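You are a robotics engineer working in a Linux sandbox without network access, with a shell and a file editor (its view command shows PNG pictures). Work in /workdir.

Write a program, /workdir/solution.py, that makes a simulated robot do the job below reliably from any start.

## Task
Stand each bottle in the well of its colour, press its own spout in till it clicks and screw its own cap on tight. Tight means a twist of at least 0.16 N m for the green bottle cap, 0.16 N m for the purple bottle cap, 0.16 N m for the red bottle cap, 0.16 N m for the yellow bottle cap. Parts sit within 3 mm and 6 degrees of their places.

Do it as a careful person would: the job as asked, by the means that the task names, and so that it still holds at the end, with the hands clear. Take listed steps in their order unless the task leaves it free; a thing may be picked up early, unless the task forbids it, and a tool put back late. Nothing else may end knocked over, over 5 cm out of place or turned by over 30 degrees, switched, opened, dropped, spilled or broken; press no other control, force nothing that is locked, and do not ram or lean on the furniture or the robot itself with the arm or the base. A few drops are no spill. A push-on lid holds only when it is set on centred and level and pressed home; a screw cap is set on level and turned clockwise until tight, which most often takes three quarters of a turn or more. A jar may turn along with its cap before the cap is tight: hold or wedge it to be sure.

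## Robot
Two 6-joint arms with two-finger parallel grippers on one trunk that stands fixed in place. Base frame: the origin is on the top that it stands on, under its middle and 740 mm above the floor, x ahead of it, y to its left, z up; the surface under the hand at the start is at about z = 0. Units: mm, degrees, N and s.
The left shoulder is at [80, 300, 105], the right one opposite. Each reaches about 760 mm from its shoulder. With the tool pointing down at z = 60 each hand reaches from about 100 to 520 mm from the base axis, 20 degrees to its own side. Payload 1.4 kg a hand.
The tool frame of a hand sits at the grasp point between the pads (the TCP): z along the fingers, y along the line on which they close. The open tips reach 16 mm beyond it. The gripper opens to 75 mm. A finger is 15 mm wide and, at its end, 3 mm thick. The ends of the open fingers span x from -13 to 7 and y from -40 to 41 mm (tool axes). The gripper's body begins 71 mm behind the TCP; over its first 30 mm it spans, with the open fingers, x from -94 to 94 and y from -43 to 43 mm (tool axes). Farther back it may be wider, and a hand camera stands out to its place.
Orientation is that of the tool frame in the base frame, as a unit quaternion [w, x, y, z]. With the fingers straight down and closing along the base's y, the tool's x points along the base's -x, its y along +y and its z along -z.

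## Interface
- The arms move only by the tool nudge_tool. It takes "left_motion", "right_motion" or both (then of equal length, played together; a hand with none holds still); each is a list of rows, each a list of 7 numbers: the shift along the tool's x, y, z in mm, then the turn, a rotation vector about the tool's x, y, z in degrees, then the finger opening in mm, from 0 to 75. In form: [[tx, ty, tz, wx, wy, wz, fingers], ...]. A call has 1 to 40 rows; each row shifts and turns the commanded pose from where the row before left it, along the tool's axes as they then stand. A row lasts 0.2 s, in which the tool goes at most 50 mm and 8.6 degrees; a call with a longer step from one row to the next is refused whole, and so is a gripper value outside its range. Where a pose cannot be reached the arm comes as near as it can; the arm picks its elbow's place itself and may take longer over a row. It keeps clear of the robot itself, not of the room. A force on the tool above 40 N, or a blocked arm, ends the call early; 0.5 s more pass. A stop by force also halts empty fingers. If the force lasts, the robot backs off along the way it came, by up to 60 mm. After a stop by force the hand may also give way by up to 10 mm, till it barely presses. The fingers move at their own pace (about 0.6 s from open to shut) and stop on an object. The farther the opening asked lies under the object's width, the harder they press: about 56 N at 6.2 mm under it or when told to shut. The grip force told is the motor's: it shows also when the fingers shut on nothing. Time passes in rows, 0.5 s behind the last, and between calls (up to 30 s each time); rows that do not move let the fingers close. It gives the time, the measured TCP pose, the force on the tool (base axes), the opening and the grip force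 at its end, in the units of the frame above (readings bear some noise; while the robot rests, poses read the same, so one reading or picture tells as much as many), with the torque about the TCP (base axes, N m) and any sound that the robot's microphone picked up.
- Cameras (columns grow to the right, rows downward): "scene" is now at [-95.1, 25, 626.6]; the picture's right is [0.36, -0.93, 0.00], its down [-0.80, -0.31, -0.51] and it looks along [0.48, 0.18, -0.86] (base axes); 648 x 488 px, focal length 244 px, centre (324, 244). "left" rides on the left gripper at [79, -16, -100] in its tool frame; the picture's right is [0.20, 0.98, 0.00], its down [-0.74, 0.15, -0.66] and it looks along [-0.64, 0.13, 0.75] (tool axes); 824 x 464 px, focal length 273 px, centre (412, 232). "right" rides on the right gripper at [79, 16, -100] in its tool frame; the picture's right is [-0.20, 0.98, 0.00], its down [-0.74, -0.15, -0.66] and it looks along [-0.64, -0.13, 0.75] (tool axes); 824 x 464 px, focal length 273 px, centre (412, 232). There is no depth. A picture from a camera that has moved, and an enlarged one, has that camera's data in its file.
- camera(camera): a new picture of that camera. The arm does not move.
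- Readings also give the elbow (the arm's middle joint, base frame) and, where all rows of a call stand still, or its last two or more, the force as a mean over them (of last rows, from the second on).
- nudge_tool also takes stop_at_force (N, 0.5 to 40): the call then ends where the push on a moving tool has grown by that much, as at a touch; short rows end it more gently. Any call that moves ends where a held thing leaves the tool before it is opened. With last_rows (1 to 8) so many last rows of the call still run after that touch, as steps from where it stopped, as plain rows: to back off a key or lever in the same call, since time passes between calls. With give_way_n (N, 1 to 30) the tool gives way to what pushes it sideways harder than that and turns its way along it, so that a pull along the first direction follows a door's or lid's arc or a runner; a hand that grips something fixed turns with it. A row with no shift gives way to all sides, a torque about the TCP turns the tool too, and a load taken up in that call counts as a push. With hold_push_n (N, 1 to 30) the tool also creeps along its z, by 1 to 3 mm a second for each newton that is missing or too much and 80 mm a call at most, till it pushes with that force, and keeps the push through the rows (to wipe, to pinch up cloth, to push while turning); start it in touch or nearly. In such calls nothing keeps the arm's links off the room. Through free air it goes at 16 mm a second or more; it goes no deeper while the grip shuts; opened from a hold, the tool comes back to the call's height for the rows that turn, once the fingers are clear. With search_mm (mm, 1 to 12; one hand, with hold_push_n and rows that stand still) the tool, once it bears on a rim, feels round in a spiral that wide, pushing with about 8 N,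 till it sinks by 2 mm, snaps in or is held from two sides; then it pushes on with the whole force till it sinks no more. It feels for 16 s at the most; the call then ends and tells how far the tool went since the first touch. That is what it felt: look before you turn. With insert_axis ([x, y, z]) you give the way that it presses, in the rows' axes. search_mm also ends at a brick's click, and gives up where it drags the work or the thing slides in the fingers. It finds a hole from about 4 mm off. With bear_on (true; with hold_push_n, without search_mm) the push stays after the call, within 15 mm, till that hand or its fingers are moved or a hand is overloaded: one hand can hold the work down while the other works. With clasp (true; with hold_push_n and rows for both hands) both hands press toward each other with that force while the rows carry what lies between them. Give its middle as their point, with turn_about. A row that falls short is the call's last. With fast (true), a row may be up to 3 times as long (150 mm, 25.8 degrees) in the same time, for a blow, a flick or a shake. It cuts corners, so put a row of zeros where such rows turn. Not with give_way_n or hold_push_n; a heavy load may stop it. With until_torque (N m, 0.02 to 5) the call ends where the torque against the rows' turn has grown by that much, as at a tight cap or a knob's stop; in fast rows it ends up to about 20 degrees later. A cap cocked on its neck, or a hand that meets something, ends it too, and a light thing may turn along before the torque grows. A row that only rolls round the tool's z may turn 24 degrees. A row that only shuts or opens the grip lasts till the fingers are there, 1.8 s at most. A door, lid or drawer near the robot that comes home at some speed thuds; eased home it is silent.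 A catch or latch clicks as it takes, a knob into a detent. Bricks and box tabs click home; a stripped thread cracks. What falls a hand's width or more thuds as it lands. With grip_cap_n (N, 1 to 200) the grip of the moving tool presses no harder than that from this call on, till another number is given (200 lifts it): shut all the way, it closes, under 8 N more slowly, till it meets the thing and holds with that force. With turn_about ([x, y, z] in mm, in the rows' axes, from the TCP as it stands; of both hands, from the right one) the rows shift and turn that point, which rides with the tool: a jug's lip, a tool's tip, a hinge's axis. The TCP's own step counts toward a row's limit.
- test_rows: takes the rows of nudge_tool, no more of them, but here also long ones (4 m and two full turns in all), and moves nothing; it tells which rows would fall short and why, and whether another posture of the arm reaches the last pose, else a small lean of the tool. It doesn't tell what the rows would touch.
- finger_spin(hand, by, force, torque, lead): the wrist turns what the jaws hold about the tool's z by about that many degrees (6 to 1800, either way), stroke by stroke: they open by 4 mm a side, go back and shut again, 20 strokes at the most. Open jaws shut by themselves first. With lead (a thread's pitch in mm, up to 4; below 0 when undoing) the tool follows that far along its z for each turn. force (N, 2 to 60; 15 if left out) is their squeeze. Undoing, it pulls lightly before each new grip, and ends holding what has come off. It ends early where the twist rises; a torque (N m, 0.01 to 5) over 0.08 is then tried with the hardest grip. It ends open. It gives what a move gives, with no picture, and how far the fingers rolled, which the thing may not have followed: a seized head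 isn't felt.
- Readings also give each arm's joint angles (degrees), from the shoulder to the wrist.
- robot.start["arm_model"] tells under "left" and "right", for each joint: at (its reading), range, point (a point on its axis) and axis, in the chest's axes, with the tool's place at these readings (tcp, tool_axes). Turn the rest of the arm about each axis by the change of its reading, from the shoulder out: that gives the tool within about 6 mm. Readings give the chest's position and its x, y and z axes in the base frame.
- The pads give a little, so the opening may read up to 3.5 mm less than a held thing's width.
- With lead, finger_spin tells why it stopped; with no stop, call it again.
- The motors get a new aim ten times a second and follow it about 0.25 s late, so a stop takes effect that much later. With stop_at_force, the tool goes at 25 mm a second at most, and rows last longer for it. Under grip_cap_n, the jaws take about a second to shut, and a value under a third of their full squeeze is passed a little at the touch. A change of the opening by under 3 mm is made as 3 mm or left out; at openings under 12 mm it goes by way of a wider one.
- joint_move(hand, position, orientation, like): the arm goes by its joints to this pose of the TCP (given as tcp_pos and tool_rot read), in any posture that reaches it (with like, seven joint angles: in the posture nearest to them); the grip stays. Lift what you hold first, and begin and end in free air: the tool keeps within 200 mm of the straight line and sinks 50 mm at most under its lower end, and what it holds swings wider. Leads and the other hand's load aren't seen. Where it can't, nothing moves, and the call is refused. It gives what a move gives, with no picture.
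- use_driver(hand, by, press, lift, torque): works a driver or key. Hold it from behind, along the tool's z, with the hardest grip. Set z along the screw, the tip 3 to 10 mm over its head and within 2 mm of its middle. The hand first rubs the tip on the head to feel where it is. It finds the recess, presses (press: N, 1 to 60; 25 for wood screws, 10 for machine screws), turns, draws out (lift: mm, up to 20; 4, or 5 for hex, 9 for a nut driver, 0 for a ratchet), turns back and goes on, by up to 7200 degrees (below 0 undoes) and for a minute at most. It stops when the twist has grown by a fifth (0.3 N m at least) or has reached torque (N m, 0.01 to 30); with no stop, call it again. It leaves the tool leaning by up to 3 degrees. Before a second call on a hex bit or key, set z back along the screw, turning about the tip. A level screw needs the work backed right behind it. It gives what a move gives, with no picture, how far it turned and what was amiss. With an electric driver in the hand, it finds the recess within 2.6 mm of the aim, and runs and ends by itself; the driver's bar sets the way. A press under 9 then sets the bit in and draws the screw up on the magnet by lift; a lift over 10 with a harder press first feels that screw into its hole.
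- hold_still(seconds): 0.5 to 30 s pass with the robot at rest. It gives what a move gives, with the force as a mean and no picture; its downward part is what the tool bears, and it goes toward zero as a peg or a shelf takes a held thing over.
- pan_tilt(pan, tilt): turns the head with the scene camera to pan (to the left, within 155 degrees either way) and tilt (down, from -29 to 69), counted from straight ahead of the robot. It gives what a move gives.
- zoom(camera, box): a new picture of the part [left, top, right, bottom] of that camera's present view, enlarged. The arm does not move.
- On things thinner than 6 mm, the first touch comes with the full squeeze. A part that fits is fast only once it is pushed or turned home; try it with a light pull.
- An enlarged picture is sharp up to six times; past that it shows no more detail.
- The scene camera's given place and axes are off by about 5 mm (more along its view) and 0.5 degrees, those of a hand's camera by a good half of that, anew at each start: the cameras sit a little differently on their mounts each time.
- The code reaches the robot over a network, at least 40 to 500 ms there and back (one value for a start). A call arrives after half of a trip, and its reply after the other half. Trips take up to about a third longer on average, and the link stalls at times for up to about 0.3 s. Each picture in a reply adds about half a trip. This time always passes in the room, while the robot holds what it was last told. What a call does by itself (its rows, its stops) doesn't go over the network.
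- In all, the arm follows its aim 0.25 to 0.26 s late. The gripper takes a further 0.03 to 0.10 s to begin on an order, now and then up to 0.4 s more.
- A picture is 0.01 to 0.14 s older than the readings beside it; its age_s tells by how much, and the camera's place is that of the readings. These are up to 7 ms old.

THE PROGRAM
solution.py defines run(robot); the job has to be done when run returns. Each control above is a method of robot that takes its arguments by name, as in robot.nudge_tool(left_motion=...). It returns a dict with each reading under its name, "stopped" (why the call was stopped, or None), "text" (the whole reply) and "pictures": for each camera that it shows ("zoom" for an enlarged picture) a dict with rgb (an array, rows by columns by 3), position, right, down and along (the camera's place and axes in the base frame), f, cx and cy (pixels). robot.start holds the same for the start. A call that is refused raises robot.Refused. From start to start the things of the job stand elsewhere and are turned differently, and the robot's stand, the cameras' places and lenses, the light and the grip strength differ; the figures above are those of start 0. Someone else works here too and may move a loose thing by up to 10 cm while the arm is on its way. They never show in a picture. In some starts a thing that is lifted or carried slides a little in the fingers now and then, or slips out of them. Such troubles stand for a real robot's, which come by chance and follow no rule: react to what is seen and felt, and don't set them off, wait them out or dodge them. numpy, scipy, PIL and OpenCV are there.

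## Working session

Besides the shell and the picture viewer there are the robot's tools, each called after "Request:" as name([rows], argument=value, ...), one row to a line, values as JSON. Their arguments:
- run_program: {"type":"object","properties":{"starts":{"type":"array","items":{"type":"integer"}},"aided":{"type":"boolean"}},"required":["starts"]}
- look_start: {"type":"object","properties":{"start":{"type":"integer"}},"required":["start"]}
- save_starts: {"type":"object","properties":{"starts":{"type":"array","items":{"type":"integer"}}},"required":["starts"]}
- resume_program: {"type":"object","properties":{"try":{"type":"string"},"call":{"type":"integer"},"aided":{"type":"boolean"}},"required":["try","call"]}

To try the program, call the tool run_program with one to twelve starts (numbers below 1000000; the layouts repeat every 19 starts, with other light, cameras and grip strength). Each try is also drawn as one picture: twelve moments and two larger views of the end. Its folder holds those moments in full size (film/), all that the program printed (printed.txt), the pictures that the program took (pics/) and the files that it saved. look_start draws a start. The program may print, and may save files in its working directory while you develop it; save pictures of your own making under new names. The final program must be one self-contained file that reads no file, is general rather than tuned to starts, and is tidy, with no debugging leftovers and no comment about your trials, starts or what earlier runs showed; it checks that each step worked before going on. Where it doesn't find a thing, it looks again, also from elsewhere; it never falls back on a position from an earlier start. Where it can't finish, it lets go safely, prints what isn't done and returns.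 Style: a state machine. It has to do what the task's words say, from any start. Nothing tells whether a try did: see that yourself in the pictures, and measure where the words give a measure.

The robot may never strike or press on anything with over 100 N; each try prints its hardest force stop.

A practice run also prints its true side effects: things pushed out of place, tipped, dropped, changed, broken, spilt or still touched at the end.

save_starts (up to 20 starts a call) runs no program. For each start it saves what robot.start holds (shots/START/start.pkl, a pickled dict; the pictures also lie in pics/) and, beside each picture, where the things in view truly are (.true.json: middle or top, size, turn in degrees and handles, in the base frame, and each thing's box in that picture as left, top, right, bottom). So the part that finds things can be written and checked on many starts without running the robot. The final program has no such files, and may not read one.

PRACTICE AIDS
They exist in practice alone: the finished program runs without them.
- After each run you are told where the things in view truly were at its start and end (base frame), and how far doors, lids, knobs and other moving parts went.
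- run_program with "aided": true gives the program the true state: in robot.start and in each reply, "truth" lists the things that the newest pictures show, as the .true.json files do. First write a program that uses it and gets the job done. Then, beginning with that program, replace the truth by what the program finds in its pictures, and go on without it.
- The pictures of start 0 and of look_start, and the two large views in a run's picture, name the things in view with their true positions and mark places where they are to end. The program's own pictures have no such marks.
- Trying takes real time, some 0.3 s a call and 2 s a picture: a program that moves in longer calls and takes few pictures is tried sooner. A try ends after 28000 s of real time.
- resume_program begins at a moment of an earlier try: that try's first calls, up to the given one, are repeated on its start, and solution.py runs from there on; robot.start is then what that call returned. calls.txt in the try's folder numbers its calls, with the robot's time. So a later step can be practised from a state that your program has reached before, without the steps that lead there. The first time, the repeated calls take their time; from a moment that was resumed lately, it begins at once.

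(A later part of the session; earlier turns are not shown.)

```bash
cd /workdir && ls && wc -l src/*.py && cat src/70_job.py
```

```text
build.py
data
dev
pics
runs
shots
solution.py
src
start0
v
  109 src/10_geometry.py
  144 src/20_things.py
  317 src/30_vision.py
  193 src/40_world.py
  243 src/50_arm.py
  417 src/60_planner.py
  493 src/70_job.py
 1916 total


# ---------------------------------------------------------------- the job

SCENE_DOUBT = np.diag([4, 4, 7, 0.5, 0.5, 0.5])**2
GRIPPED = np.array([2, 0.5, 2, 1, 1.5, 1])
SLID = np.array([4, 0.6, 4, 2, 8, 2])
ON_BOTTLE = np.array([1, 1, 5, 1, 1, 1e-3])
PECKS = (0, -2.5, 2.5, 0, -4.5, 4.5, -1.5, 1.5, -6.5)           # a camera judges distance least well
PRESS_FORCES = (14, 19, 24, 29, 34)
SCREW_GRIP = 30                 # N; with this the fingers slip before the thread can come to harm
SNUG, TIGHT = 0.09, 0.28        # N m beyond what a loose cap takes; the job asks for 0.16
NEAR_SIGHT = 330.0              # beyond this the head's camera places a part better than a hand's
MOST_TROUBLES = 40


class Job:
    """A state machine: each state is a method that returns the next state."""

    def __init__(self, robot):
        self.robot = robot
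        self.world = World()
        self.arms = [Arm(robot, side) for side in ('left', 'right')]
        self.planner = Planner(self.world, self.arms)
        self.head = camera_pose(robot.start['pictures']['scene'])
        self.head_mount = np.eye(4)                             # how far its camera is from that
        self.white = white_of(robot.start['pictures']['scene']['rgb'])
        self.move = None                                        # what a hand is busy with
        self.part = None                                        # set on its bottle, and not yet fast
        self.spin = np.eye(4)                                   # how the held part is to be turned
        self.troubles = 0

    def run(self):
        state = self.fold
        while state:
            state = self.step(state)

    def step(self, state):
        try:
            return state()
        except Exception as trouble:
            print(f'{state.__name__}: {trouble}')
            self.troubles += 1
            return self.recover if self.troubles < MOST_TROUBLES + 8 else self.report

    # ------------------------------------------------------------ looking and travelling

    def scene_view(self, picture):
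        view = View(picture, self.white, camera_pose(picture) @ self.head_mount)
        for arm in self.arms:
            boxes = [apply(at, grid(*np.outer(half, [-1, 1]))) for at, half, _ in arm.solids(arm.q)]
            view.wipe(view.labels, [(boxes, DARK | PLAIN)], np.eye(4), 10)
        return view

    def scan(self):
        """Searches all that the head's camera sees, in nine enlarged parts."""
        width, height = self.robot.start['pictures']['scene']['rgb'].shape[1::-1]
        boxes = [[left, top, left + width // 3, top + height // 3 + 1]
                 for top in (0, height // 3, height - height // 3 - 1) for left in range(0, width, width // 3)]
        view = self.scene_view(stitch([self.robot.zoom(camera='scene', box=box)['pictures']['zoom'] for box in boxes]))
        first = self.world.rack.pose is None
        self.world.find_fixtures(view)
        if self.world.rack.pose is not None:
            if not first:
                view.pose = self.world.sight(view, SCENE_DOUBT).camera
            self.world.update(view)
            if first:
                self.head_mount = inv(view.pose) @ self.world.sight(view, SCENE_DOUBT, np.inf, LEVEL).camera

    def lookouts(self, arm, points, count):
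        """Postures to look from; they keep above any bottle that may stand there unseen."""
        unseen = any(thing.kind == 'bottle' for thing in self.world.missing())
        return lookouts(self.planner.space(arm), points, NECK_TOP + 15 if unseen else 35, count)

    def vantages(self):
        """Looks from one place after another: from the hands, past the arms, with the head turned."""
        for arm in self.planner.able:
            points = apply(self.world.rack.pose, grid([-420, -210, 0, 210, 420], [-190, 0, 190], [0]))
            nearer = points[points[:, Y] * arm.sign > -60]
            for point in sorted(nearer, key=lambda point: norm(point - arm.base[:3, 3])):
                postures = self.lookouts(arm, [point], 1500)
                if len(postures):
                    self.travel(arm, min(postures, key=lambda q: norm(q - arm.q)))
                    yield self.look(arm)
            self.park(arm)
        for arm in self.arms:
            self.travel(arm, arm.first_q)
        yield self.scan()
        pan, pitch = self.robot.start['head pan, tilt']
        for arm, aside in zip(self.arms, (45, -45)):
            self.park(arm)
            self.robot.pan_tilt(pan=pan + aside, tilt=pitch)
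            self.scan()
            self.robot.pan_tilt(pan=pan, tilt=pitch)
            yield

    def glance(self):
        """Checks with the head's camera that the loose parts are still where they were."""
        points = [thing.middle for thing in self.world.things()]
        view = self.scene_view(take_picture(self.robot, 'scene', self.head, points, 110))
        view.pose = self.world.sight(view, SCENE_DOUBT / 9).camera
        self.world.update(view)

    def look(self, arm, points=None, margin=0.0, doubted=None):
        """Takes a picture from the hand, and learns from it where the hand and the parts are."""
        arm.forget_posture()
        view = arm.view(points, margin)
        if all(part.held is None for part in self.world.parts.values()):
            self.world.update(view, doubted, NEAR_SIGHT)
        fit = self.world.sight(view, arm.camera_doubt(arm.q)[1], NEAR_SIGHT)
        arm.learn(fit)
        view.pose = fit.camera
        return view

    def travel(self, arm, goal, load=None, gaps=(25, 14, 8, 3)):
        space = self.planner.space(arm, load=load, now=True)
        for gap in gaps:
            path = space.route(goal, arm.width if load else max(arm.width, arm.opening), gap)
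            if path is not None:
                return arm.follow(path)
        raise Trouble(f'the {arm.side} arm has no free way')

    def park(self, arm):
        arm.parking = self.planner.parking(arm)
        if not arm.parked:
            self.travel(arm, arm.parking)

    # ------------------------------------------------------------ states

    def fold(self):
        """Draws both arms back, out of the head camera's view."""
        for arm in self.arms:
            arm.follow([np.append(arm.q[0], FOLDED[1:]), arm.parking])
        return self.survey

    def survey(self):
        self.scan()
        return self.choose if all(thing.colour for thing in self.world.missing()) else self.search

    def search(self):
        self.move = None
        for thing in self.world.missing():
            thing.searches += bool(self.planner.able) or not thing.colour
        for _ in self.vantages():
            if not self.world.missing():
                break
        return self.choose

    def choose(self):
        """Draws the arms back, looks over the table and decides what comes next."""
        self.move = None
        for arm in self.arms:
            self.park(arm)
        parts = self.world.due()
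        if not parts or self.troubles >= MOST_TROUBLES:
            return self.report
        if self.world.rack.pose is None:
            return self.search if self.world.rack.searches < 2 else self.report
        self.glance()
        if any(not arm.calibrated and arm.calibrations < 2 for arm in self.arms):
            return self.calibrate
        if not self.planner.able:
            return self.report
        if any(thing.searches < (3 if thing in parts else 1) for thing in self.world.missing()):
            return self.search
        parts = [part for part in parts if part.pose is not None]
        for part in parts:
            if part.placed:
                part.tries += 1
                self.part = part
                return self.press if part.kind == 'spout' else self.screw
        self.move = self.planner.choose(parts)
        if not self.move:
            for part in parts:
                part.tries += 2
                part.forget()
            raise Trouble('no way to take the ' + ' or the '.join(part.name for part in parts))
        self.move.part.tries += 1
        return self.approach

    def calibrate(self):
        """Looks at the rack from several postures, to learn an arm's errors."""
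        arm = min((arm for arm in self.arms if not arm.calibrated), key=lambda arm: arm.calibrations)
        arm.calibrations += 1
        rack = self.world.rack
        postures = self.lookouts(arm, apply(rack.pose, grid([-60, 0, 60], [0], [20])), 8000)
        learnt = 0
        for choice in np.array_split(postures, 10) if len(postures) >= 10 else ():
            best = max(choice[:30], key=lambda q: np.linalg.slogdet(arm.camera_doubt(q)[1])[1] * bool(learnt)
                       - norm(q - arm.q) / 100)
            self.travel(arm, best, gaps=(30, 20))
            if not arm.mount_known:
                arm.find_mount()
            arm.forget_posture()
            view, doubt = arm.view(apply(rack.pose, rack.shape.pieces[0]), 60), arm.camera_doubt(arm.q)[1]
            first = likely_step(view, [thing for thing in self.world.things() if thing is not self.world.leaflet], doubt)
            fit = Fit(view, [(rack, rack.pose, FIXED)], doubt, (6, 4, 3, 2, 1, 1), first)
            if arm.mount_known and fit.agreement[0] > 0.35:
                arm.learn(fit)
                learnt += 1
                view.pose = fit.camera
                self.world.update(view, within=NEAR_SIGHT)
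                if learnt == 6:
                    arm.calibrated = True
                    return self.choose
        raise Trouble(f'the {arm.side} camera does not make out the rack')

    def replan(self):
        """Plans the move again with what the hand has seen. Gives how far its tool turned, if it still works."""
        arm, part, old = self.move.arm, self.move.part, self.move
        if part.pose is None:
            self.move = None
        elif old.goal is None:
            self.move = self.planner.direct(part, old)
        else:
            self.move = cheapest(self.planner.picks(arm, part, [old.hold], skews=SKEWS, like=old))
            if self.move:
                self.move.goal = old.goal
        return self.move and norm(untwist(inv(old.tool) @ self.move.tool)[3:])

    def approach(self):
        """Goes above the part and looks at it, first from farther off."""
        arm, part = self.move.arm, self.move.part
        arm.grip(OPEN)
        far = np.vstack([arm.joints(raised(self.move.tool, np.array([90, 75, 60]), back)) for back in (0.5, 1, 1.5)])
        far = far[(self.planner.space(arm).gaps(far, OPEN) > 10) & (far[:, 2] > STRETCHED)]
        if len(far):
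            self.travel(arm, far[0])
            self.look(arm, doubted=part)
            if self.replan() is None:
                return self.choose
        for _ in range(3):
            arm.grip(self.move.opening)
            self.travel(arm, arm.joints(raised(self.move.tool, RISES[-1], 0.5)))
            self.look(arm, part.middle, part.shape.height / 2 + 35, doubted=part)
            turned = self.replan()
            if turned is None:
                return self.choose
            if turned < 8:
                return self.grasp
        raise Trouble(f'the {part.name} keeps moving')

    def grasp(self):
        arm, part, tool, hold = self.move.arm, self.move.part, self.move.tool, self.move.hold
        arm.grip(self.move.opening)
        for rise, tolerance in ((RISES[-1], 1.5), (RISES[-2], 0.8), (5, 1.0), (0, 1.0)):
            arm.slide(raised(tool, rise, 0.5))
            arm.settle(raised(tool, rise, 0.5), tolerance, 4)
        arm.grip(0, grip_cap_n=200)
        if not -4 < arm.width - hold.width < 2.5:
            raise Trouble(f'the fingers closed to {arm.width} mm on the {part.name}')
        nominal = inv(hold.tools[0])
        part.held = shift(*(inv(arm.pose) @ tool)[:3, 3] * [1, 0, 1]) @ nominal
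        arm.slide(raised(tool, RISES[-1], 0.5))
        self.feel(arm, part, first=True)
        return self.carry

    def holding(self):
        return self.move.part.held is not None and self.move.arm.width > self.move.hold.width - 6

    def check_grip(self):
        if not self.holding():
            raise Trouble(f'the {self.move.part.name} has slipped out')

    def feel(self, arm, part, first=False):
        """Finds how the part sits in the fingers, taking it to have slid only if that shows clearly.

        Seen end on, its sides mirror the room, and its distance from the camera always shows only faintly.
        """
        self.check_grip()
        view = arm.view(apply(arm.pose @ part.held, np.vstack(part.shape.pieces)), 12)
        view.pose = arm.mount
        line = apply(part.held, part.shape.middle) - arm.mount[:3, 3]
        line /= norm(line)
        fits = [Fit(view, [(part, part.held, GRIPPED)], reaches=(2, 1.5, 1, 0.6))]
        for along in (0, -7, 7) if abs(line @ part.held[:3, Z]) < 0.8 else ():
            fits.append(Fit(view, [(part, part.held @ shift(z=along), SLID)], reaches=(5, 3, 2, 1, 0.6)))
        best = max(fits, key=lambda fit: fit.agreement[0] + 0.13 * (fit is fits[0]))
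        if best.agreement[0] > 0.2:
            farther = line * (line @ apply(best.poses[0] - part.held, part.shape.middle))
            doubt = 0 if best is not fits[0] else 0.5 if first else 1
            part.held = shift(*-doubt * farther) @ best.poses[0]
        part.pose = arm.pose @ part.held

    def carry(self):
        move, arm, part = self.move, self.move.arm, self.move.part
        hold = Hold(move.hold.width, inv(part.held), move.hold.spins)
        goal, rise = self.world.seat(part), WAY_IN[part.kind] + 12
        costs, openings = self.planner.seat_costs(arm, part, [hold])
        if move.goal is not None or move.troubles or np.isinf(costs.min()):
            move.goal = move.origin if move.troubles > 2 else self.planner.unloading(move, hold)
            goal, rise = move.goal, 25
            costs, openings = hold_costs(self.planner.space(arm), goal, [hold])
        self.spin = turn(Z, hold.spins[costs.argmin()])
        move.opening = openings.flat[costs.argmin()] or move.opening
        self.travel(arm, arm.joints(shift(z=rise) @ goal @ self.spin @ inv(part.held)), part)
        return self.fit if move.goal is None else self.lay_down

    def let_go(self):
        arm, part = self.move.arm, self.move.part
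        self.check_grip()
        arm.relax()
        part.pose, part.held = arm.pose @ part.held, None
        arm.grip(self.move.opening)
        arm.lift()

    def lay_down(self):
        arm, part = self.move.arm, self.move.part
        self.feel(arm, part)
        tool = self.move.goal @ self.spin @ inv(part.held)
        for rise in (6, -1):
            arm.slide(shift(z=rise) @ tool)
            arm.settle(shift(z=rise) @ tool, 1.2, 3)
        self.let_go()
        part.pose = self.move.goal
        self.look(arm, doubted=part)
        return self.choose

    def over_seat(self, rise, ahead=0.0, aside=0.0):
        """The tool's pose with the held part above its place; `ahead` is along the camera's view."""
        part = self.move.part
        pose = shift(z=rise) @ self.world.seat(part) @ self.spin @ inv(part.held)
        across = pose[:3, Y] * [1, 1, 0]
        return shift(*(np.multiply.outer(ahead, np.cross(across, [0, 0, 1])) + np.multiply.outer(aside, across)).T) @ pose

    def lower(self, ahead):
        """Lowers the held part, with a wiggle wherever it is held up. Says whether it got home."""
        arm, home = self.move.arm, HOME[self.move.part.kind]

        def height():
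            return (arm.pose - self.over_seat(0))[Z, 3]

        for _ in range(7):
            goal = max(height() - 12, -5)
            arm.slide(self.over_seat(goal, ahead), 3)
            before = height()
            print('  in', ahead, goal, (arm.pose - self.over_seat(0))[:3, 3].round(1), arm.reply[arm.side + '_force'])
            if before > goal + 4 and before > home:
                angle, size = np.arange(30) * np.pi / 3.5, 6 * np.sin(np.linspace(0.3, 3.1, 30))
                path = self.over_seat(before - 4, ahead + size * np.sin(angle), size * np.cos(angle))
                arm.move(arm.joints(path) + arm.bias + arm.lead_for(arm.q, [0, 0, -0.7]))
                print('  wiggled', (arm.pose - self.over_seat(0))[:3, 3].round(1), arm.reply[arm.side + '_force'])
            if height() <= 4 or height() > max(before - 2.5, goal + 4):
                break
        return height() <= home

    def fit(self):
        """Sets the held part in its place, trying a little nearer and farther if need be."""
        arm, part = self.move.arm, self.move.part
        hover = WAY_IN[part.kind] + 4
        for each in self.arms:
            each.heard = ''
        for attempt, ahead in enumerate(PECKS):
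            for rise in (hover + 6, hover) if attempt % 3 == 0 else ():
                arm.slide(self.over_seat(rise))
                arm.settle(self.over_seat(rise), 1.5, 3)
                self.look(arm)
                if rise > hover:
                    self.feel(arm, part)
            arm.slide(self.over_seat(hover, ahead))
            arm.settle(self.over_seat(hover, ahead), 0.6, 4)
            if self.lower(ahead):
                break
        else:
            raise Trouble(f'the {part.name} does not go in')
        arm.slide(self.over_seat(-6, ahead), 3)
        print('  home', (arm.pose - self.over_seat(0))[:3, 3].round(1), arm.reply[arm.side + '_force'])
        self.let_go()
        self.world.place(part, self.spin)
        self.inspect(arm, part)
        self.part, part.done = part, part.kind == 'bottle'
        return {'bottle': self.choose, 'spout': self.press, 'cap': self.screw}[part.kind]

    def inspect(self, arm, part):
        """Checks that a part is at its place, and gives its height above where it is to end."""
        view = self.look(arm, part.middle, 70)
        pose = Fit(view, [(part, part.pose, ON_BOTTLE)], reaches=(6, 4, 2, 1, 0.6)).poses[0]
        met, bare = probe_shares(view, view.labels, part, pose)
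        height = (pose - self.world.seat(part))[Z, 3] + RESTS_AT[part.kind] - ENDS_AT[part.kind]
        print('  inspect', part.name, round(met, 2), round(bare, 2), round(height, 1))
        if met < 0.2 < bare:
            part.forget()
            raise Trouble(f'the {part.name} is not at its place')
        return height

    def come_over(self, move):
        """Brings the hand over a part that sits at its place, and gives the tool's pose on it."""
        if not move:
            raise Trouble(f'the {self.part.name} is out of reach from above')
        self.move, arm, part = move, move.arm, move.part
        on_part = inv(part.pose) @ move.tool
        self.park(self.planner.other(arm))
        arm.grip(move.opening)
        self.travel(arm, arm.joints(shift(z=22) @ move.tool))
        self.look(arm)
        self.inspect(arm, part)
        return part.pose @ on_part

    def press(self):
        """Presses on the spout's flange with the fingertips, harder each time, till it clicks."""
        tool = self.come_over(self.planner.pressing(self.part))
        arm, spout = self.move.arm, self.part
        for rise in (16, 4):
            arm.slide(shift(z=rise) @ tool)
            arm.settle(shift(z=rise) @ tool, 0.7)
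        arm.slide(shift(z=-2) @ tool, 3)
        q = arm.q
        for force in PRESS_FORCES:
            if not arm.command(arm.rows_through([q + arm.lead_for(q, [0, 0, -force])] * 3, 12)) or 'snap' in arm.heard:
                break
        print('  press', force, arm.reply[arm.side + '_mean force'], (arm.pose - tool)[:3, 3])
        spout.done = any('snap' in each.heard for each in self.arms)
        arm.relax()
        arm.lift()
        self.inspect(arm, spout)
        if not spout.done:
            raise Trouble(f'the {spout.name} did not click')
        return self.choose

    def screw(self):
        """Turns the cap in strokes; once it feels snug, in small steps until the twist shows it tight."""
        tool = self.come_over(self.planner.screwing(self.part))
        arm, cap, stroke = self.move.arm, self.part, self.move.stroke
        arm.slide(tool)
        arm.settle(tool, 1, 3)
        on_cap, bias, twists = inv(cap.pose) @ tool, arm.bias, [0.05]

        def angle_now():
            return np.degrees(np.arctan2(*(inv(cap.pose) @ arm.pose @ inv(on_cap))[X, [Y, X]]))

        def swing(end, sink, opening, **options):
            start = (angle_now() + 90) % 360 - 90
            angles = np.concatenate([np.linspace(start, end, int(abs(end - start) / 7) + 2), [end] * 3])
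            return arm.command(arm.joints(cap.pose @ turn(Z, -angles) @ shift(z=-sink) @ on_cap) + bias, opening, **options)

        snug, twist_felt, turned = False, 0.0, 0
        while turned < 1800 and twist_felt < TIGHT:
            sink = min(PITCH * turned / 360, RESTS_AT['cap'] - ENDS_AT['cap'] - 2)
            swing(0, sink, self.move.opening)
            arm.grip(0, grip_cap_n=SCREW_GRIP)
            if arm.width < self.move.hold.width - 5:
                raise Trouble(f'the fingers missed the {cap.name}')
            loose = np.clip(np.median(twists), 0.03, 0.1)
            for angle in range(5, min(stroke, 60) + 1, 5) if snug else ():
                swing(angle, sink + 3, 0)
                twist_felt = arm.twist_about(cap.middle) - loose
                print('  step', angle, round(twist_felt, 2))
                if twist_felt >= TIGHT:
                    break
            else:
                snug = not swing(stroke, sink + 3, 0, until_torque=0.2)
                if not snug:
                    twists.append(arm.twist_about(cap.middle))
                    snug = twists[-1] - loose > SNUG
            turned += stroke
            print('  twist', turned, round(angle_now()), round(twists[-1], 2), arm.width, snug)
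            arm.grip(self.move.opening)
        arm.lift()
        cap.pose = self.world.seat(cap) @ shift(z=-5)
        height = self.inspect(arm, cap)
        if twist_felt < TIGHT or height > 3:
            raise Trouble(f'the {cap.name} is not home: {height:.0f} mm high, {twist_felt:.2f} N m')
        cap.done = True
        return self.choose

    def recover(self):
        """After a step that went wrong: lifts the hand clear, and lays down what it still holds."""
        if not self.move:
            return self.choose
        move, arm, part = self.move, self.move.arm, self.move.part
        move.troubles += 1
        self.planner.failed.append(move)
        if self.holding() and move.troubles < 5:
            if move.troubles == 1:
                arm.lift()
            else:
                move.goal = None
            return self.carry
        if part.held is not None:
            part.forget()
        self.move = None
        arm.grip(min(max(arm.width + 8, move.opening), OPEN))
        arm.lift()
        self.look(arm)
        return self.choose

    def report(self):
        left = [part.name for part in self.world.parts.values() if not part.done]
        print('Not done: ' + ', '.join(left) if left else 'All bottles stand in their wells, with spouts in and caps tight.')


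def run(robot):
    Job(robot).run()
```

```bash
cd /workdir && cat src/60_planner.py
```

```text
# ---------------------------------------------------------------- planning

FAR = 40.0                      # clearances are not told apart beyond this
OWN_GAP = 8.0                   # the robot keeps this far from itself
JOINT_TRAVEL = np.array([6, 5, 4, 3, 2.5, 1.2])                 # rough mm for each degree


def hand_spheres(sign, opening):
    """Spheres (x, y, z, radius) that cover a hand, in the tool's frame."""
    spheres = []
    for z in (14.6, 10, 4, -4, -14, -26, -40, -56):
        radius = np.interp(z, (-56, -15, 16), (13, 5, 1.3))
        edge = -4.3 - 0.907 * (16 - z) if z > -50 else -98
        spheres += [[x, side * (opening / 2 + radius), z, radius] for side in (1, -1)
                    for x in np.linspace(edge + 1.3 * radius, 7 - radius, 3 + (z < -20))]
    spheres += [[x, y, -76, 14] for x in (-84, -58, -32, -5) for y in (-38, 0, 38)]
    spheres += [[x, -sign * y, -107, 12] for x, y in ((10, 6), (35, 10), (60, 14))]
    camera = shift(87, -sign * 17, -109) @ turn(Z, -11.5 * sign) @ turn(Y, -41)
    spheres += [[*corner, 8] for corner in apply(camera, grid(*[[-7, 7]] * 3))]
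    return np.array(spheres + [[-44, 0, -108, 36], [-44, 0, -160, 40]])


LINK_SPHERES = (np.array([[0, 0, 130, 45], [0, 0, 200, 50], [0, 0, 264, 62]]),
                np.array([[60, 0, 55, 42], [125, 0, 60, 38], [185, 0, 60, 38]]),
                np.array([[0, 0, 0, 45], [74, 0, 50, 40]]))


def robot_solids():
    solids = [solid(58, 58, 0, 50, 58), solid(32, 32, 0, 700, 32)]
    for y in (300, -300):
        solids += [solid(42, 105, 0, 22, 0, shift(60, y)), solid(60, 60, 0, 140, 60, shift(65, y))]
    return solids


def skin(shape):
    """Points all over a part, as spheres without size."""
    points = [apply(at, prism(half[0], half[1], corner, -half[2] * share, half[2] * share)[3::6])
              for at, half, corner in shape.solids for share in ((1, 0.33) if half[2] > 15 else (1,))]
    return np.insert(np.vstack(points), 3, 0, 1)


class Space:
    """The room that one arm has to move in, with a part in its hand or not."""

    def __init__(self, world, arm, other_arm, changes=None, load=None):
        """`changes` gives other poses for some things, or None to leave them out."""
        self.arm, self.load = arm, load
        self.solids = [(at, np.add(half, OWN_GAP), corner + OWN_GAP) for at, half, corner in robot_solids() + other_arm]
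        for thing in world.things():
            pose = (changes or {}).get(thing, thing.pose)
            if pose is not None and thing.held is None:
                self.solids += [(pose @ at, half, corner) for at, half, corner in thing.shape.solids]
        if world.rack.pose is not None:
            self.solids.append(solid(2000, 200, 0, 2000, 0, world.rack.pose @ shift(y=-WALL - 200)))

    def distances(self, centres, radii):
        """From each sphere to the nearest solid."""
        points, radii = centres.reshape(-1, 3), np.broadcast_to(radii, centres.shape[:-1]).ravel()
        gaps = np.full(len(points), FAR)
        low, high = (points - radii[:, None] - FAR).T.copy(), (points + radii[:, None] + FAR).T.copy()
        for at, half, corner in self.solids:
            extent = np.abs(at[:3, :3]) @ half
            near = np.flatnonzero(low[Z] < at[Z, 3] + extent[Z])
            for axis in (X, Y):
                near = near[(low[axis, near] < at[axis, 3] + extent[axis]) & (high[axis, near] > at[axis, 3] - extent[axis])]
            if len(near):
                over = np.abs((points[near] - at[:3, 3]) @ at[:3, :3]) - half
                flat = over[:, :2] + corner
                aside = norm(np.maximum(flat, 0)) + np.minimum(flat.max(1), 0) - corner
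                gap = np.hypot(np.maximum(aside, 0), np.maximum(over[:, 2], 0)) + np.minimum(np.maximum(aside, over[:, 2]), 0)
                gaps[near] = np.minimum(gaps[near], gap - radii[near])
        return gaps.reshape(centres.shape[:-1])

    def clearances(self, q, opening):
        """For each posture, the gap to the things and the robot itself, and the gap to the table."""
        frames = self.arm.frames(q)
        hand = hand_spheres(self.arm.sign, opening)
        if self.load is not None:
            points = skin(self.load.shape)
            hand = np.vstack([hand, np.column_stack([apply(self.load.held, points[:, :3]), points[:, 3]])])
        spheres = (*LINK_SPHERES, hand)
        centres = np.concatenate([apply(frame, group[:, :3]) for frame, group in zip(frames, spheres)], 1)
        radii = np.vstack(spheres)[:, 3]
        beside = apply(inv(frames[0]) @ frames[3], hand[:, :3])
        beside[..., Z] -= np.clip(beside[..., Z], 0, 264)
        own = (norm(beside) - hand[:, 3] - 45 - OWN_GAP).min(1)
        return np.minimum(self.distances(centres, radii).min(1), own), (centres[..., Z] - radii).min(1)

    def gaps(self, q, opening):
        """For each posture, the least gap; far below 0 where it isn't allowed at all."""
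        gaps = np.full(len(q), -99.0)
        allowed = joint_reserve(q) > -1
        if self.load is not None and self.load.kind == 'bottle' and self.load.upright:
            allowed[allowed] = tilt(self.arm.tool(q[allowed]) @ self.load.held) < 16
        if allowed.any():
            gaps[allowed] = np.minimum(*self.clearances(q[allowed], opening))
        return gaps

    def route(self, goal, opening, gap):
        """Joint-space corners of a free way to the goal, or None. Near its ends the gap may be less."""
        ends = np.array([np.clip(self.arm.q, LOWEST, HIGHEST), goal])
        end_gaps, end_places = self.gaps(ends, opening), self.arm.tool(ends)[:, :3, 3]
        if end_gaps[1] < 0:
            return None

        def free(q):
            away = norm(self.arm.tool(q)[:, None, :3, 3] - end_places)
            return self.gaps(q, opening) >= np.minimum(gap, (end_gaps - 1 + 0.15 * away).min(1))

        def joined(a, b):
            return free(np.linspace(a, b, int(norm((b - a) * JOINT_TRAVEL) / 10) + 3)).all()

        if joined(*ends):
            return ends[1:]
        for count in (60, 150, 300):
            shares = np.clip(RNG.uniform(-0.3, 1.3, (12 * count, 1)), 0, 1)
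            spread = RNG.uniform(0.1, 1, shares.shape) * [14, 18, 22, 28, 22, 30] * (count / 60)**0.4
            nodes = ends[0] + shares * (ends[1] - ends[0])
            nodes[::4, 1:5] = FOLDED[1:5]
            nodes += spread * (RNG.normal(size=spread.shape) - [0, 0.4, 0, 0, 0, 0])
            nodes = np.vstack([ends, nodes[free(nodes)][:count]])
            lengths = norm((nodes[:, None] - nodes) * JOINT_TRAVEL) + 25
            checked = set()
            for _ in range(2 * count):
                distance, before = dijkstra(lengths, indices=0, return_predecessors=True)
                if np.isinf(distance[1]):
                    break
                way = [1]
                while way[0]:
                    way.insert(0, before[way[0]])
                for a, b in zip(way, way[1:]):
                    if (a, b) not in checked and not joined(nodes[a], nodes[b]):
                        lengths[a, b] = lengths[b, a] = np.inf
                        break
                    checked.add((a, b))
                else:
                    return nodes[way[1:]]
        return None


class Hold:
    """A way to hold a part: the tool's pose in the part's frame, at each spin that comes to the same."""

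    def __init__(self, width, tool, spins, cost=0.0, skew_cost=1 / 8):
        self.width, self.spins, self.cost, self.skew_cost = width, spins, cost, skew_cost
        self.tools = turn(Z, spins) @ tool


def pinch(height, depth, lean, across=1.0):
    """The fingers close on a part's axis at a height, `depth` along them. A lean above 0 puts the camera low."""
    return shift(z=height) @ turn(Y, 180 - lean) @ shift(-across, 0, -depth)


def end_pinches(length, depth, across=1.0):
    return [shift(z=length / 2) @ turn(X, way) @ shift(-across, 0, -depth) for way in (90, -90)]


ANY_SPIN, SQUARE_SPINS = np.arange(0, 360, 15), np.arange(0, 360, 90)
FLAT_LEANS = np.array([-155, -150, -145, -140, -130, 130, 140, 145, 150, 155])

# Holds with which a part can be fitted, and further ones that serve only to lay it elsewhere.
HOLDS = {
    'bottle': [Hold(36, pinch(57, 0, lean, -2), SQUARE_SPINS, abs(lean - 25) / 30) for lean in range(-90, 91, 10)]
    + [Hold(23, turn(Z, spin) @ pinch(81, 9, lean), SQUARE_SPINS, 3 + abs(lean - 30) / 40)
       for lean in range(10, 91, 10) for spin in range(0, 90, 15)],
    'spout': [Hold(20.4, pinch(15.5, 10, lean), ANY_SPIN, abs(lean - 65) / 25) for lean in range(0, 121, 10)]
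    + [Hold(20.4, pinch(max(15.5, 9.2 - 0.14 * lean), 10, lean), ANY_SPIN, 2.5 + abs(lean + 55) / 20)
       for lean in range(-70, 0, 10)],
    'cap': [Hold(32, pinch(30, 5, lean), ANY_SPIN, abs(lean - 60) / 30 if lean > -10 else 1.5 + abs(lean + 55) / 30)
            for lean in range(-120, 121, 10)]}
SPARE_HOLDS = {
    'bottle': [Hold(23, turn(Z, spin) @ pinch(height, depth, lean), SQUARE_SPINS, (height - 82 + depth) / 2)
               for height, leans in ((82, (70, 74, 78)), (85, (79, 80.5))) for depth in (13.5, 18)
               for lean in leans for spin in range(0, 90, 6)],
    'spout': [Hold(20.4, pinch(14.5, depth, lean), ANY_SPIN, depth / 4)
              for lean in (*FLAT_LEANS, *(FLAT_LEANS + 180), -115, -95, -80) for depth in (11, 15)]
    + [Hold(10, pinch(21.5, 15, lean), ANY_SPIN, 4) for lean in range(-30, 31, 15)]
    + [Hold(13.5, pinch(4, 12, lean), ANY_SPIN, 5) for lean in range(-150, 151, 15) if abs(lean) > 50]
    + [Hold(32, tool, ANY_SPIN, 5) for depth in (10, 14) for tool in end_pinches(32, depth)],
    'cap': [Hold(32, pinch(height, depth, lean), ANY_SPIN, depth - 8) for lean in (*FLAT_LEANS, *(FLAT_LEANS + 180))
            for height, depth in ((3, 14), (7, 11), (22, 11), (37, 11), (41, 14))]
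    + [Hold(44, turn(Z, spin) @ tool, ANY_SPIN, 3 + depth / 6 + across / 5, depth / 100)
       for depth, across in ((5, 1), (12, 1), (18, 1), (16, 7), (22, 7), (16, 11), (22, 11))
       for tool in end_pinches(44, depth, across) for spin in (0, 5, 10)]}
PRESS_HOLDS = [Hold(0, pinch(18.8, 16, lean, 3), ANY_SPIN, abs(lean - 10) / 5) for lean in range(5, 36, 5)]
SCREW_HOLDS = [Hold(32, pinch(28, 4, lean), ANY_SPIN, abs(lean - 15) / 10) for lean in range(10, 41, 5)]
RISES = np.array([0, 8, 20, 35])
SKEWS = np.array([0, -12, 12, -24, 24])                         # a part turns square as the fingers close


def hold_costs(space, poses, holds, rises=RISES, back=0.5, spares=(14, 7), most_roll=35):
    """What each hold costs at each spin, for a part at these poses, and the opening to come with."""
    tools = poses[..., None, None, :, :] @ np.array([hold.tools for hold in holds])
    roll = np.degrees(np.arcsin(np.minimum(np.abs(tools[..., Z, Y]), 1)))
    q = np.full(roll.shape + (len(rises), 6), np.nan)
    level = (roll < most_roll) & (tools[..., Z, Z] < 0.3)
    q[level] = space.arm.joints(raised(tools[level][:, None], rises, back))
    reserve = joint_reserve(q).min(-1)
    widths = np.array([[hold.width] for hold in holds]) + 0 * roll
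    costs, openings = np.full(roll.shape, np.inf), np.zeros(roll.shape)
    for width in np.unique(widths):
        for spare in spares:
            rest = (widths == width) & (reserve > 0.5) & (costs > 3)
            if rest.any():
                gap, table = (gaps.reshape(-1, len(rises)).min(1)
                              for gaps in space.clearances(q[rest].reshape(-1, 6), width + spare))
                cost = np.where((gap > 0) & (table > 0.5), 12 / spare + 8 * np.exp(-np.abs(gap) / 4), np.inf)
                openings[rest] = np.where(cost < costs[rest], width + spare, openings[rest])
                costs[rest] = np.minimum(cost, costs[rest])
    strain = (q[..., 0, 4] / 70)**2 + (q[..., 0, 5] / 130)**2 + np.maximum(STRETCHED + 3 - q[..., 2].min(-1), 0) / 3
    return costs + 3 * np.exp(-np.maximum(reserve, 0) / 4) + roll / 8 + np.nan_to_num(strain), openings


def lookouts(space, points, height, count):
    """Free postures, all above a height, in which the hand's camera looks down on one of the points."""
    around = turn(Z, RNG.uniform(0, 360, count)) @ turn(X, RNG.uniform(128, 180, count)) @ turn(Z, RNG.uniform(0, 360, count))
    aside = turn(X, RNG.uniform(-28, -10, count)) @ turn(Y, RNG.uniform(-20, 20, count))
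    cameras = shift(*RNG.choice(points, count).T) @ around @ shift(z=-RNG.uniform(150, 330, count)) @ aside
    q = space.arm.joints(cameras @ inv(space.arm.mount))
    q = q[joint_reserve(q) > 3]
    return q[(np.transpose(space.clearances(q, OPEN)) > (35, height)).all(1)] if len(q) else q


class Move:
    """A part's way in one hand: how it is taken, and where it is set down."""

    def __init__(self, cost, part, arm, hold, tool, opening):
        self.cost, self.part, self.arm, self.hold, self.tool, self.opening = cost, part, arm, hold, tool, opening
        self.origin, self.goal = part.pose, None                # no goal stands for the part's own place
        self.troubles = 0


def cheapest(moves):
    return min((move for move in moves if move and move.cost < np.inf), key=lambda move: move.cost, default=None)


class Planner:
    """Chooses what to move next, with which arm and hold."""

    def __init__(self, world, arms):
        self.world, self.arms = world, arms
        self.failed = []                                        # moves that did not work out

    @property
    def able(self):
        return [arm for arm in self.arms if arm.calibrated]

    def other(self, arm):
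        return self.arms[1 - self.arms.index(arm)]

    def space(self, arm, changes=None, load=None, now=False):
        """The arm's room, with the other arm where it is now or else parked."""
        other = self.other(arm)
        return Space(self.world, arm, other.solids(other.q if now else other.parking), changes, load)

    def parking(self, arm):
        """The folded posture farthest out that leaves enough room."""
        return arm.parkings[np.minimum(self.space(arm).gaps(arm.parkings, OPEN), 15).argmax()]

    def filled_rack(self):
        return {bottle: self.world.seat(bottle) for bottle in self.world.of_kind('bottle') if not bottle.placed}

    def picks(self, arm, part, holds, changes=None, skews=SKEWS[:1], like=None):
        """The best way to take the part with each of the holds; one like a given move is preferred."""
        changes = changes or {}
        poses = shift(*part.middle) @ turn(Z, skews) @ shift(*-part.middle) @ part.pose
        costs, openings = hold_costs(self.space(arm, {**changes, part: None}), poses[:1], holds)
        if len(skews) > 1:
            more = hold_costs(self.space(arm, changes), poses[1:], holds, spares=(16, 24))
            askew = np.outer(np.abs(skews[1:]), [hold.skew_cost for hold in holds])[..., None]
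            costs, openings = np.vstack([costs, more[0] + askew]), np.vstack([openings, more[1]])
        tools = poses[:, None, None] @ np.array([hold.tools for hold in holds])
        for move in self.failed:
            if move.part is part and move.arm is arm:
                costs += 3 * (norm((tools - move.tool)[..., :3, :3]).max(-1) < 0.3) * (norm(tools[..., :3, 3] - move.tool[:3, 3]) < 15)
        if like:
            costs += np.minimum(8 * norm((tools - like.tool)[..., :3, :3]).max(-1), 2)
        moves = []
        for i, hold in enumerate(holds):
            skew, spin = np.unravel_index(costs[:, i].argmin(), costs[:, i].shape)
            moves.append(Move(costs[skew, i, spin] + hold.cost, part, arm, hold, tools[skew, i, spin], openings[skew, i, spin]))
        return moves

    def any_picks(self, part, changes=None):
        """Ways to take the part at all, the best first."""
        moves = []
        for holds, skews in ((HOLDS[part.kind], SKEWS[:1]), (HOLDS[part.kind] + SPARE_HOLDS[part.kind], SKEWS)):
            if not moves or moves[0].cost > 6:
                moves = sorted((move for arm in self.able for move in self.picks(arm, part, holds, changes, skews)
                                if move.cost < np.inf), key=lambda move: move.cost)
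        return moves

    def seat_costs(self, arm, part, holds, changes=None):
        """What it costs to fit the part with each hold at each spin, and the opening to leave with."""
        rises = np.linspace(0, WAY_IN[part.kind] + 12, 5)
        return hold_costs(self.space(arm, {**(changes or {}), part: None}), self.world.seat(part), holds, rises, 0)

    def direct(self, part, like=None):
        """The best move that brings the part straight to its place."""
        if self.world.in_the_way(part):
            return None
        holds, moves = HOLDS[part.kind], []
        for arm in [like.arm] if like else self.able:
            seat_costs = self.seat_costs(arm, part, holds)[0].min(1)
            holds_left = [hold for hold, cost in zip(holds, seat_costs) if cost < np.inf]
            if holds_left:
                for move, cost in zip(self.picks(arm, part, holds_left, skews=SKEWS[:3], like=like), seat_costs[seat_costs < np.inf]):
                    move.cost += cost
                    moves.append(move)
        return cheapest(moves)

    def spots(self, part):
        """Free poses on the table to lay a part down in, each with the cost of fitting it from there."""
        rests = turn(Z, np.arange(0, 90, 15)) if part.kind == 'bottle' else np.vstack(
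            [turn(Z, np.arange(0, 360, 30)) @ part.shape.lying, [np.eye(4)] * 2])
        places = self.world.rack.pose @ shift(*RNG.uniform((-280, -200), (280, 200), (1200, 2)).T)
        changes = {part: None}
        room = self.space(self.arms[0], changes).distances(places[:, :3, 3] + [0, 0, 15], 45)
        poses = places[np.argsort(-np.minimum(room, 20), kind='stable')[:min(400, (room > 0).sum())]]
        poses = poses @ RNG.choice(rests, len(poses))
        changes = {**self.filled_rack(), part: None}
        costs = 25 + norm(poses[:, :2, 3] - self.world.rack.pose[:2, 3] / 2) / 30
        for arm in self.able:
            holds = HOLDS[part.kind]
            seat_costs = self.seat_costs(arm, part, holds, changes)[0].min(1) + [hold.cost for hold in holds]
            best = [i for i in np.argsort(seat_costs)[:10] if seat_costs[i] < np.inf]
            if best:
                picks = hold_costs(self.space(arm, changes), poses, [holds[i] for i in best], spares=(14,), most_roll=10)[0]
                costs = np.minimum(costs, (picks.min(2) + seat_costs[best]).min(1))
        return poses, costs + 2 * (part.kind == 'spout') * (tilt(poses) < 1)

    def best_spot(self, arm, part, hold, spots):
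        poses, costs = spots
        costs = costs + hold_costs(self.space(arm, {part: None}), poses, [hold], spares=(10,), most_roll=20)[0].min((1, 2))
        return costs.min(), poses[costs.argmin()]

    def unloading(self, move, hold):
        """Where to lay down a part as it is truly held: as planned, else elsewhere or from a little higher."""
        choices = [] if move.goal is None else [(move.goal[None], np.zeros(1))]
        choices.append(self.spots(move.part))
        for height in (0, 3, 6, 12):
            for poses, costs in choices:
                cost, pose = self.best_spot(move.arm, move.part, hold, (shift(z=height) @ poses, costs))
                if cost < np.inf:
                    return pose
        return move.origin

    def staged(self, part):
        """The best move that lays the part down where it is easier to take."""
        moves = self.any_picks(part)
        moves = moves[:6] + moves[6::max(1, len(moves) // 8)]
        spots = moves and self.spots(part)
        for move in moves:
            cost, move.goal = self.best_spot(move.arm, part, move.hold, spots)
            move.cost += cost
        return cheapest(moves)

    def hopeful(self, part):
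        """A move for a part that seems just out of reach, if it were nearer. The hand's look will tell."""
        pose = part.pose
        way = min(((arm.base - pose)[:2, 3] for arm in self.able), key=norm)
        part.pose = shift(*12 * way / norm(way)) @ pose
        move, part.pose = self.staged(part), pose
        return move

    def pressing(self, spout):
        """The best way to come down on a spout's flange from above."""
        moves = []
        for arm in self.able:
            costs, _ = hold_costs(self.space(arm, {spout: None}), spout.pose, PRESS_HOLDS, RISES[:3], 0, (13,))
            for hold, row in zip(PRESS_HOLDS, costs):
                moves.append(Move(row.min() + hold.cost + arm.parked, spout, arm, hold,
                                  spout.pose @ hold.tools[row.argmin()], 13))
        return cheapest(moves)

    def screwing(self, cap):
        """The best way to turn a cap in strokes; the move's tool is at the start of one."""
        moves = []
        for arm in self.able:
            costs, _ = hold_costs(self.space(arm, {cap: None}), cap.pose, SCREW_HOLDS, np.array([-10, 6, 22]), 0, (12,))
            for steps in (2, 3, 4, 6, 8, 10, 12):
                worst = np.max([np.roll(costs, step, 1) for step in range(steps + 1)], 0)
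                for hold, row in zip(SCREW_HOLDS, worst):
                    moves.append(Move(row.min() + hold.cost + arm.parked + 24 / steps, cap, arm, hold,
                                      cap.pose @ hold.tools[row.argmin()], 44))
                    moves[-1].stroke = steps * ANY_SPIN[1]
        return cheapest(moves)

    def hemmed_in(self, part):
        """Whether the part will be much harder to take once the bottles stand in the rack."""
        later = cheapest(self.any_picks(part, self.filled_rack()))
        if later and later.cost < 7:
            return False
        now = cheapest(self.any_picks(part))
        return now and (not later or later.cost > now.cost + 2)

    def choose(self, parts):
        """The next move toward fitting one of these parts, or None."""
        loose = [part for part in self.world.parts.values() if part.pose is not None and part.pending and not part.placed]
        for part in loose if parts[0].kind == 'bottle' else ():
            if part.kind != 'bottle' and self.hemmed_in(part) and (move := self.staged(part)):
                return move
        move = cheapest(self.direct(part) for part in parts)
        if move and move.cost < 18:
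            return move
        for part in parts:
            staged = None if self.world.in_the_way(part) else self.staged(part)
            if staged and (not move or part is move.part and staged.cost < move.cost):
                return staged
        if move:
            return move
        places = np.array([part.middle for part in parts] + [self.world.seat(part)[:3, 3] for part in parts])
        distances = {other: norm((places - other.middle)[:, :2]).min() for other in loose if other.tries < 3}
        blockers = [other for other in sorted(distances, key=distances.get) if distances[other] < 110]
        return next(filter(None, map(self.staged, blockers)), None) or next(filter(None, map(self.hopeful, parts)), None)
```

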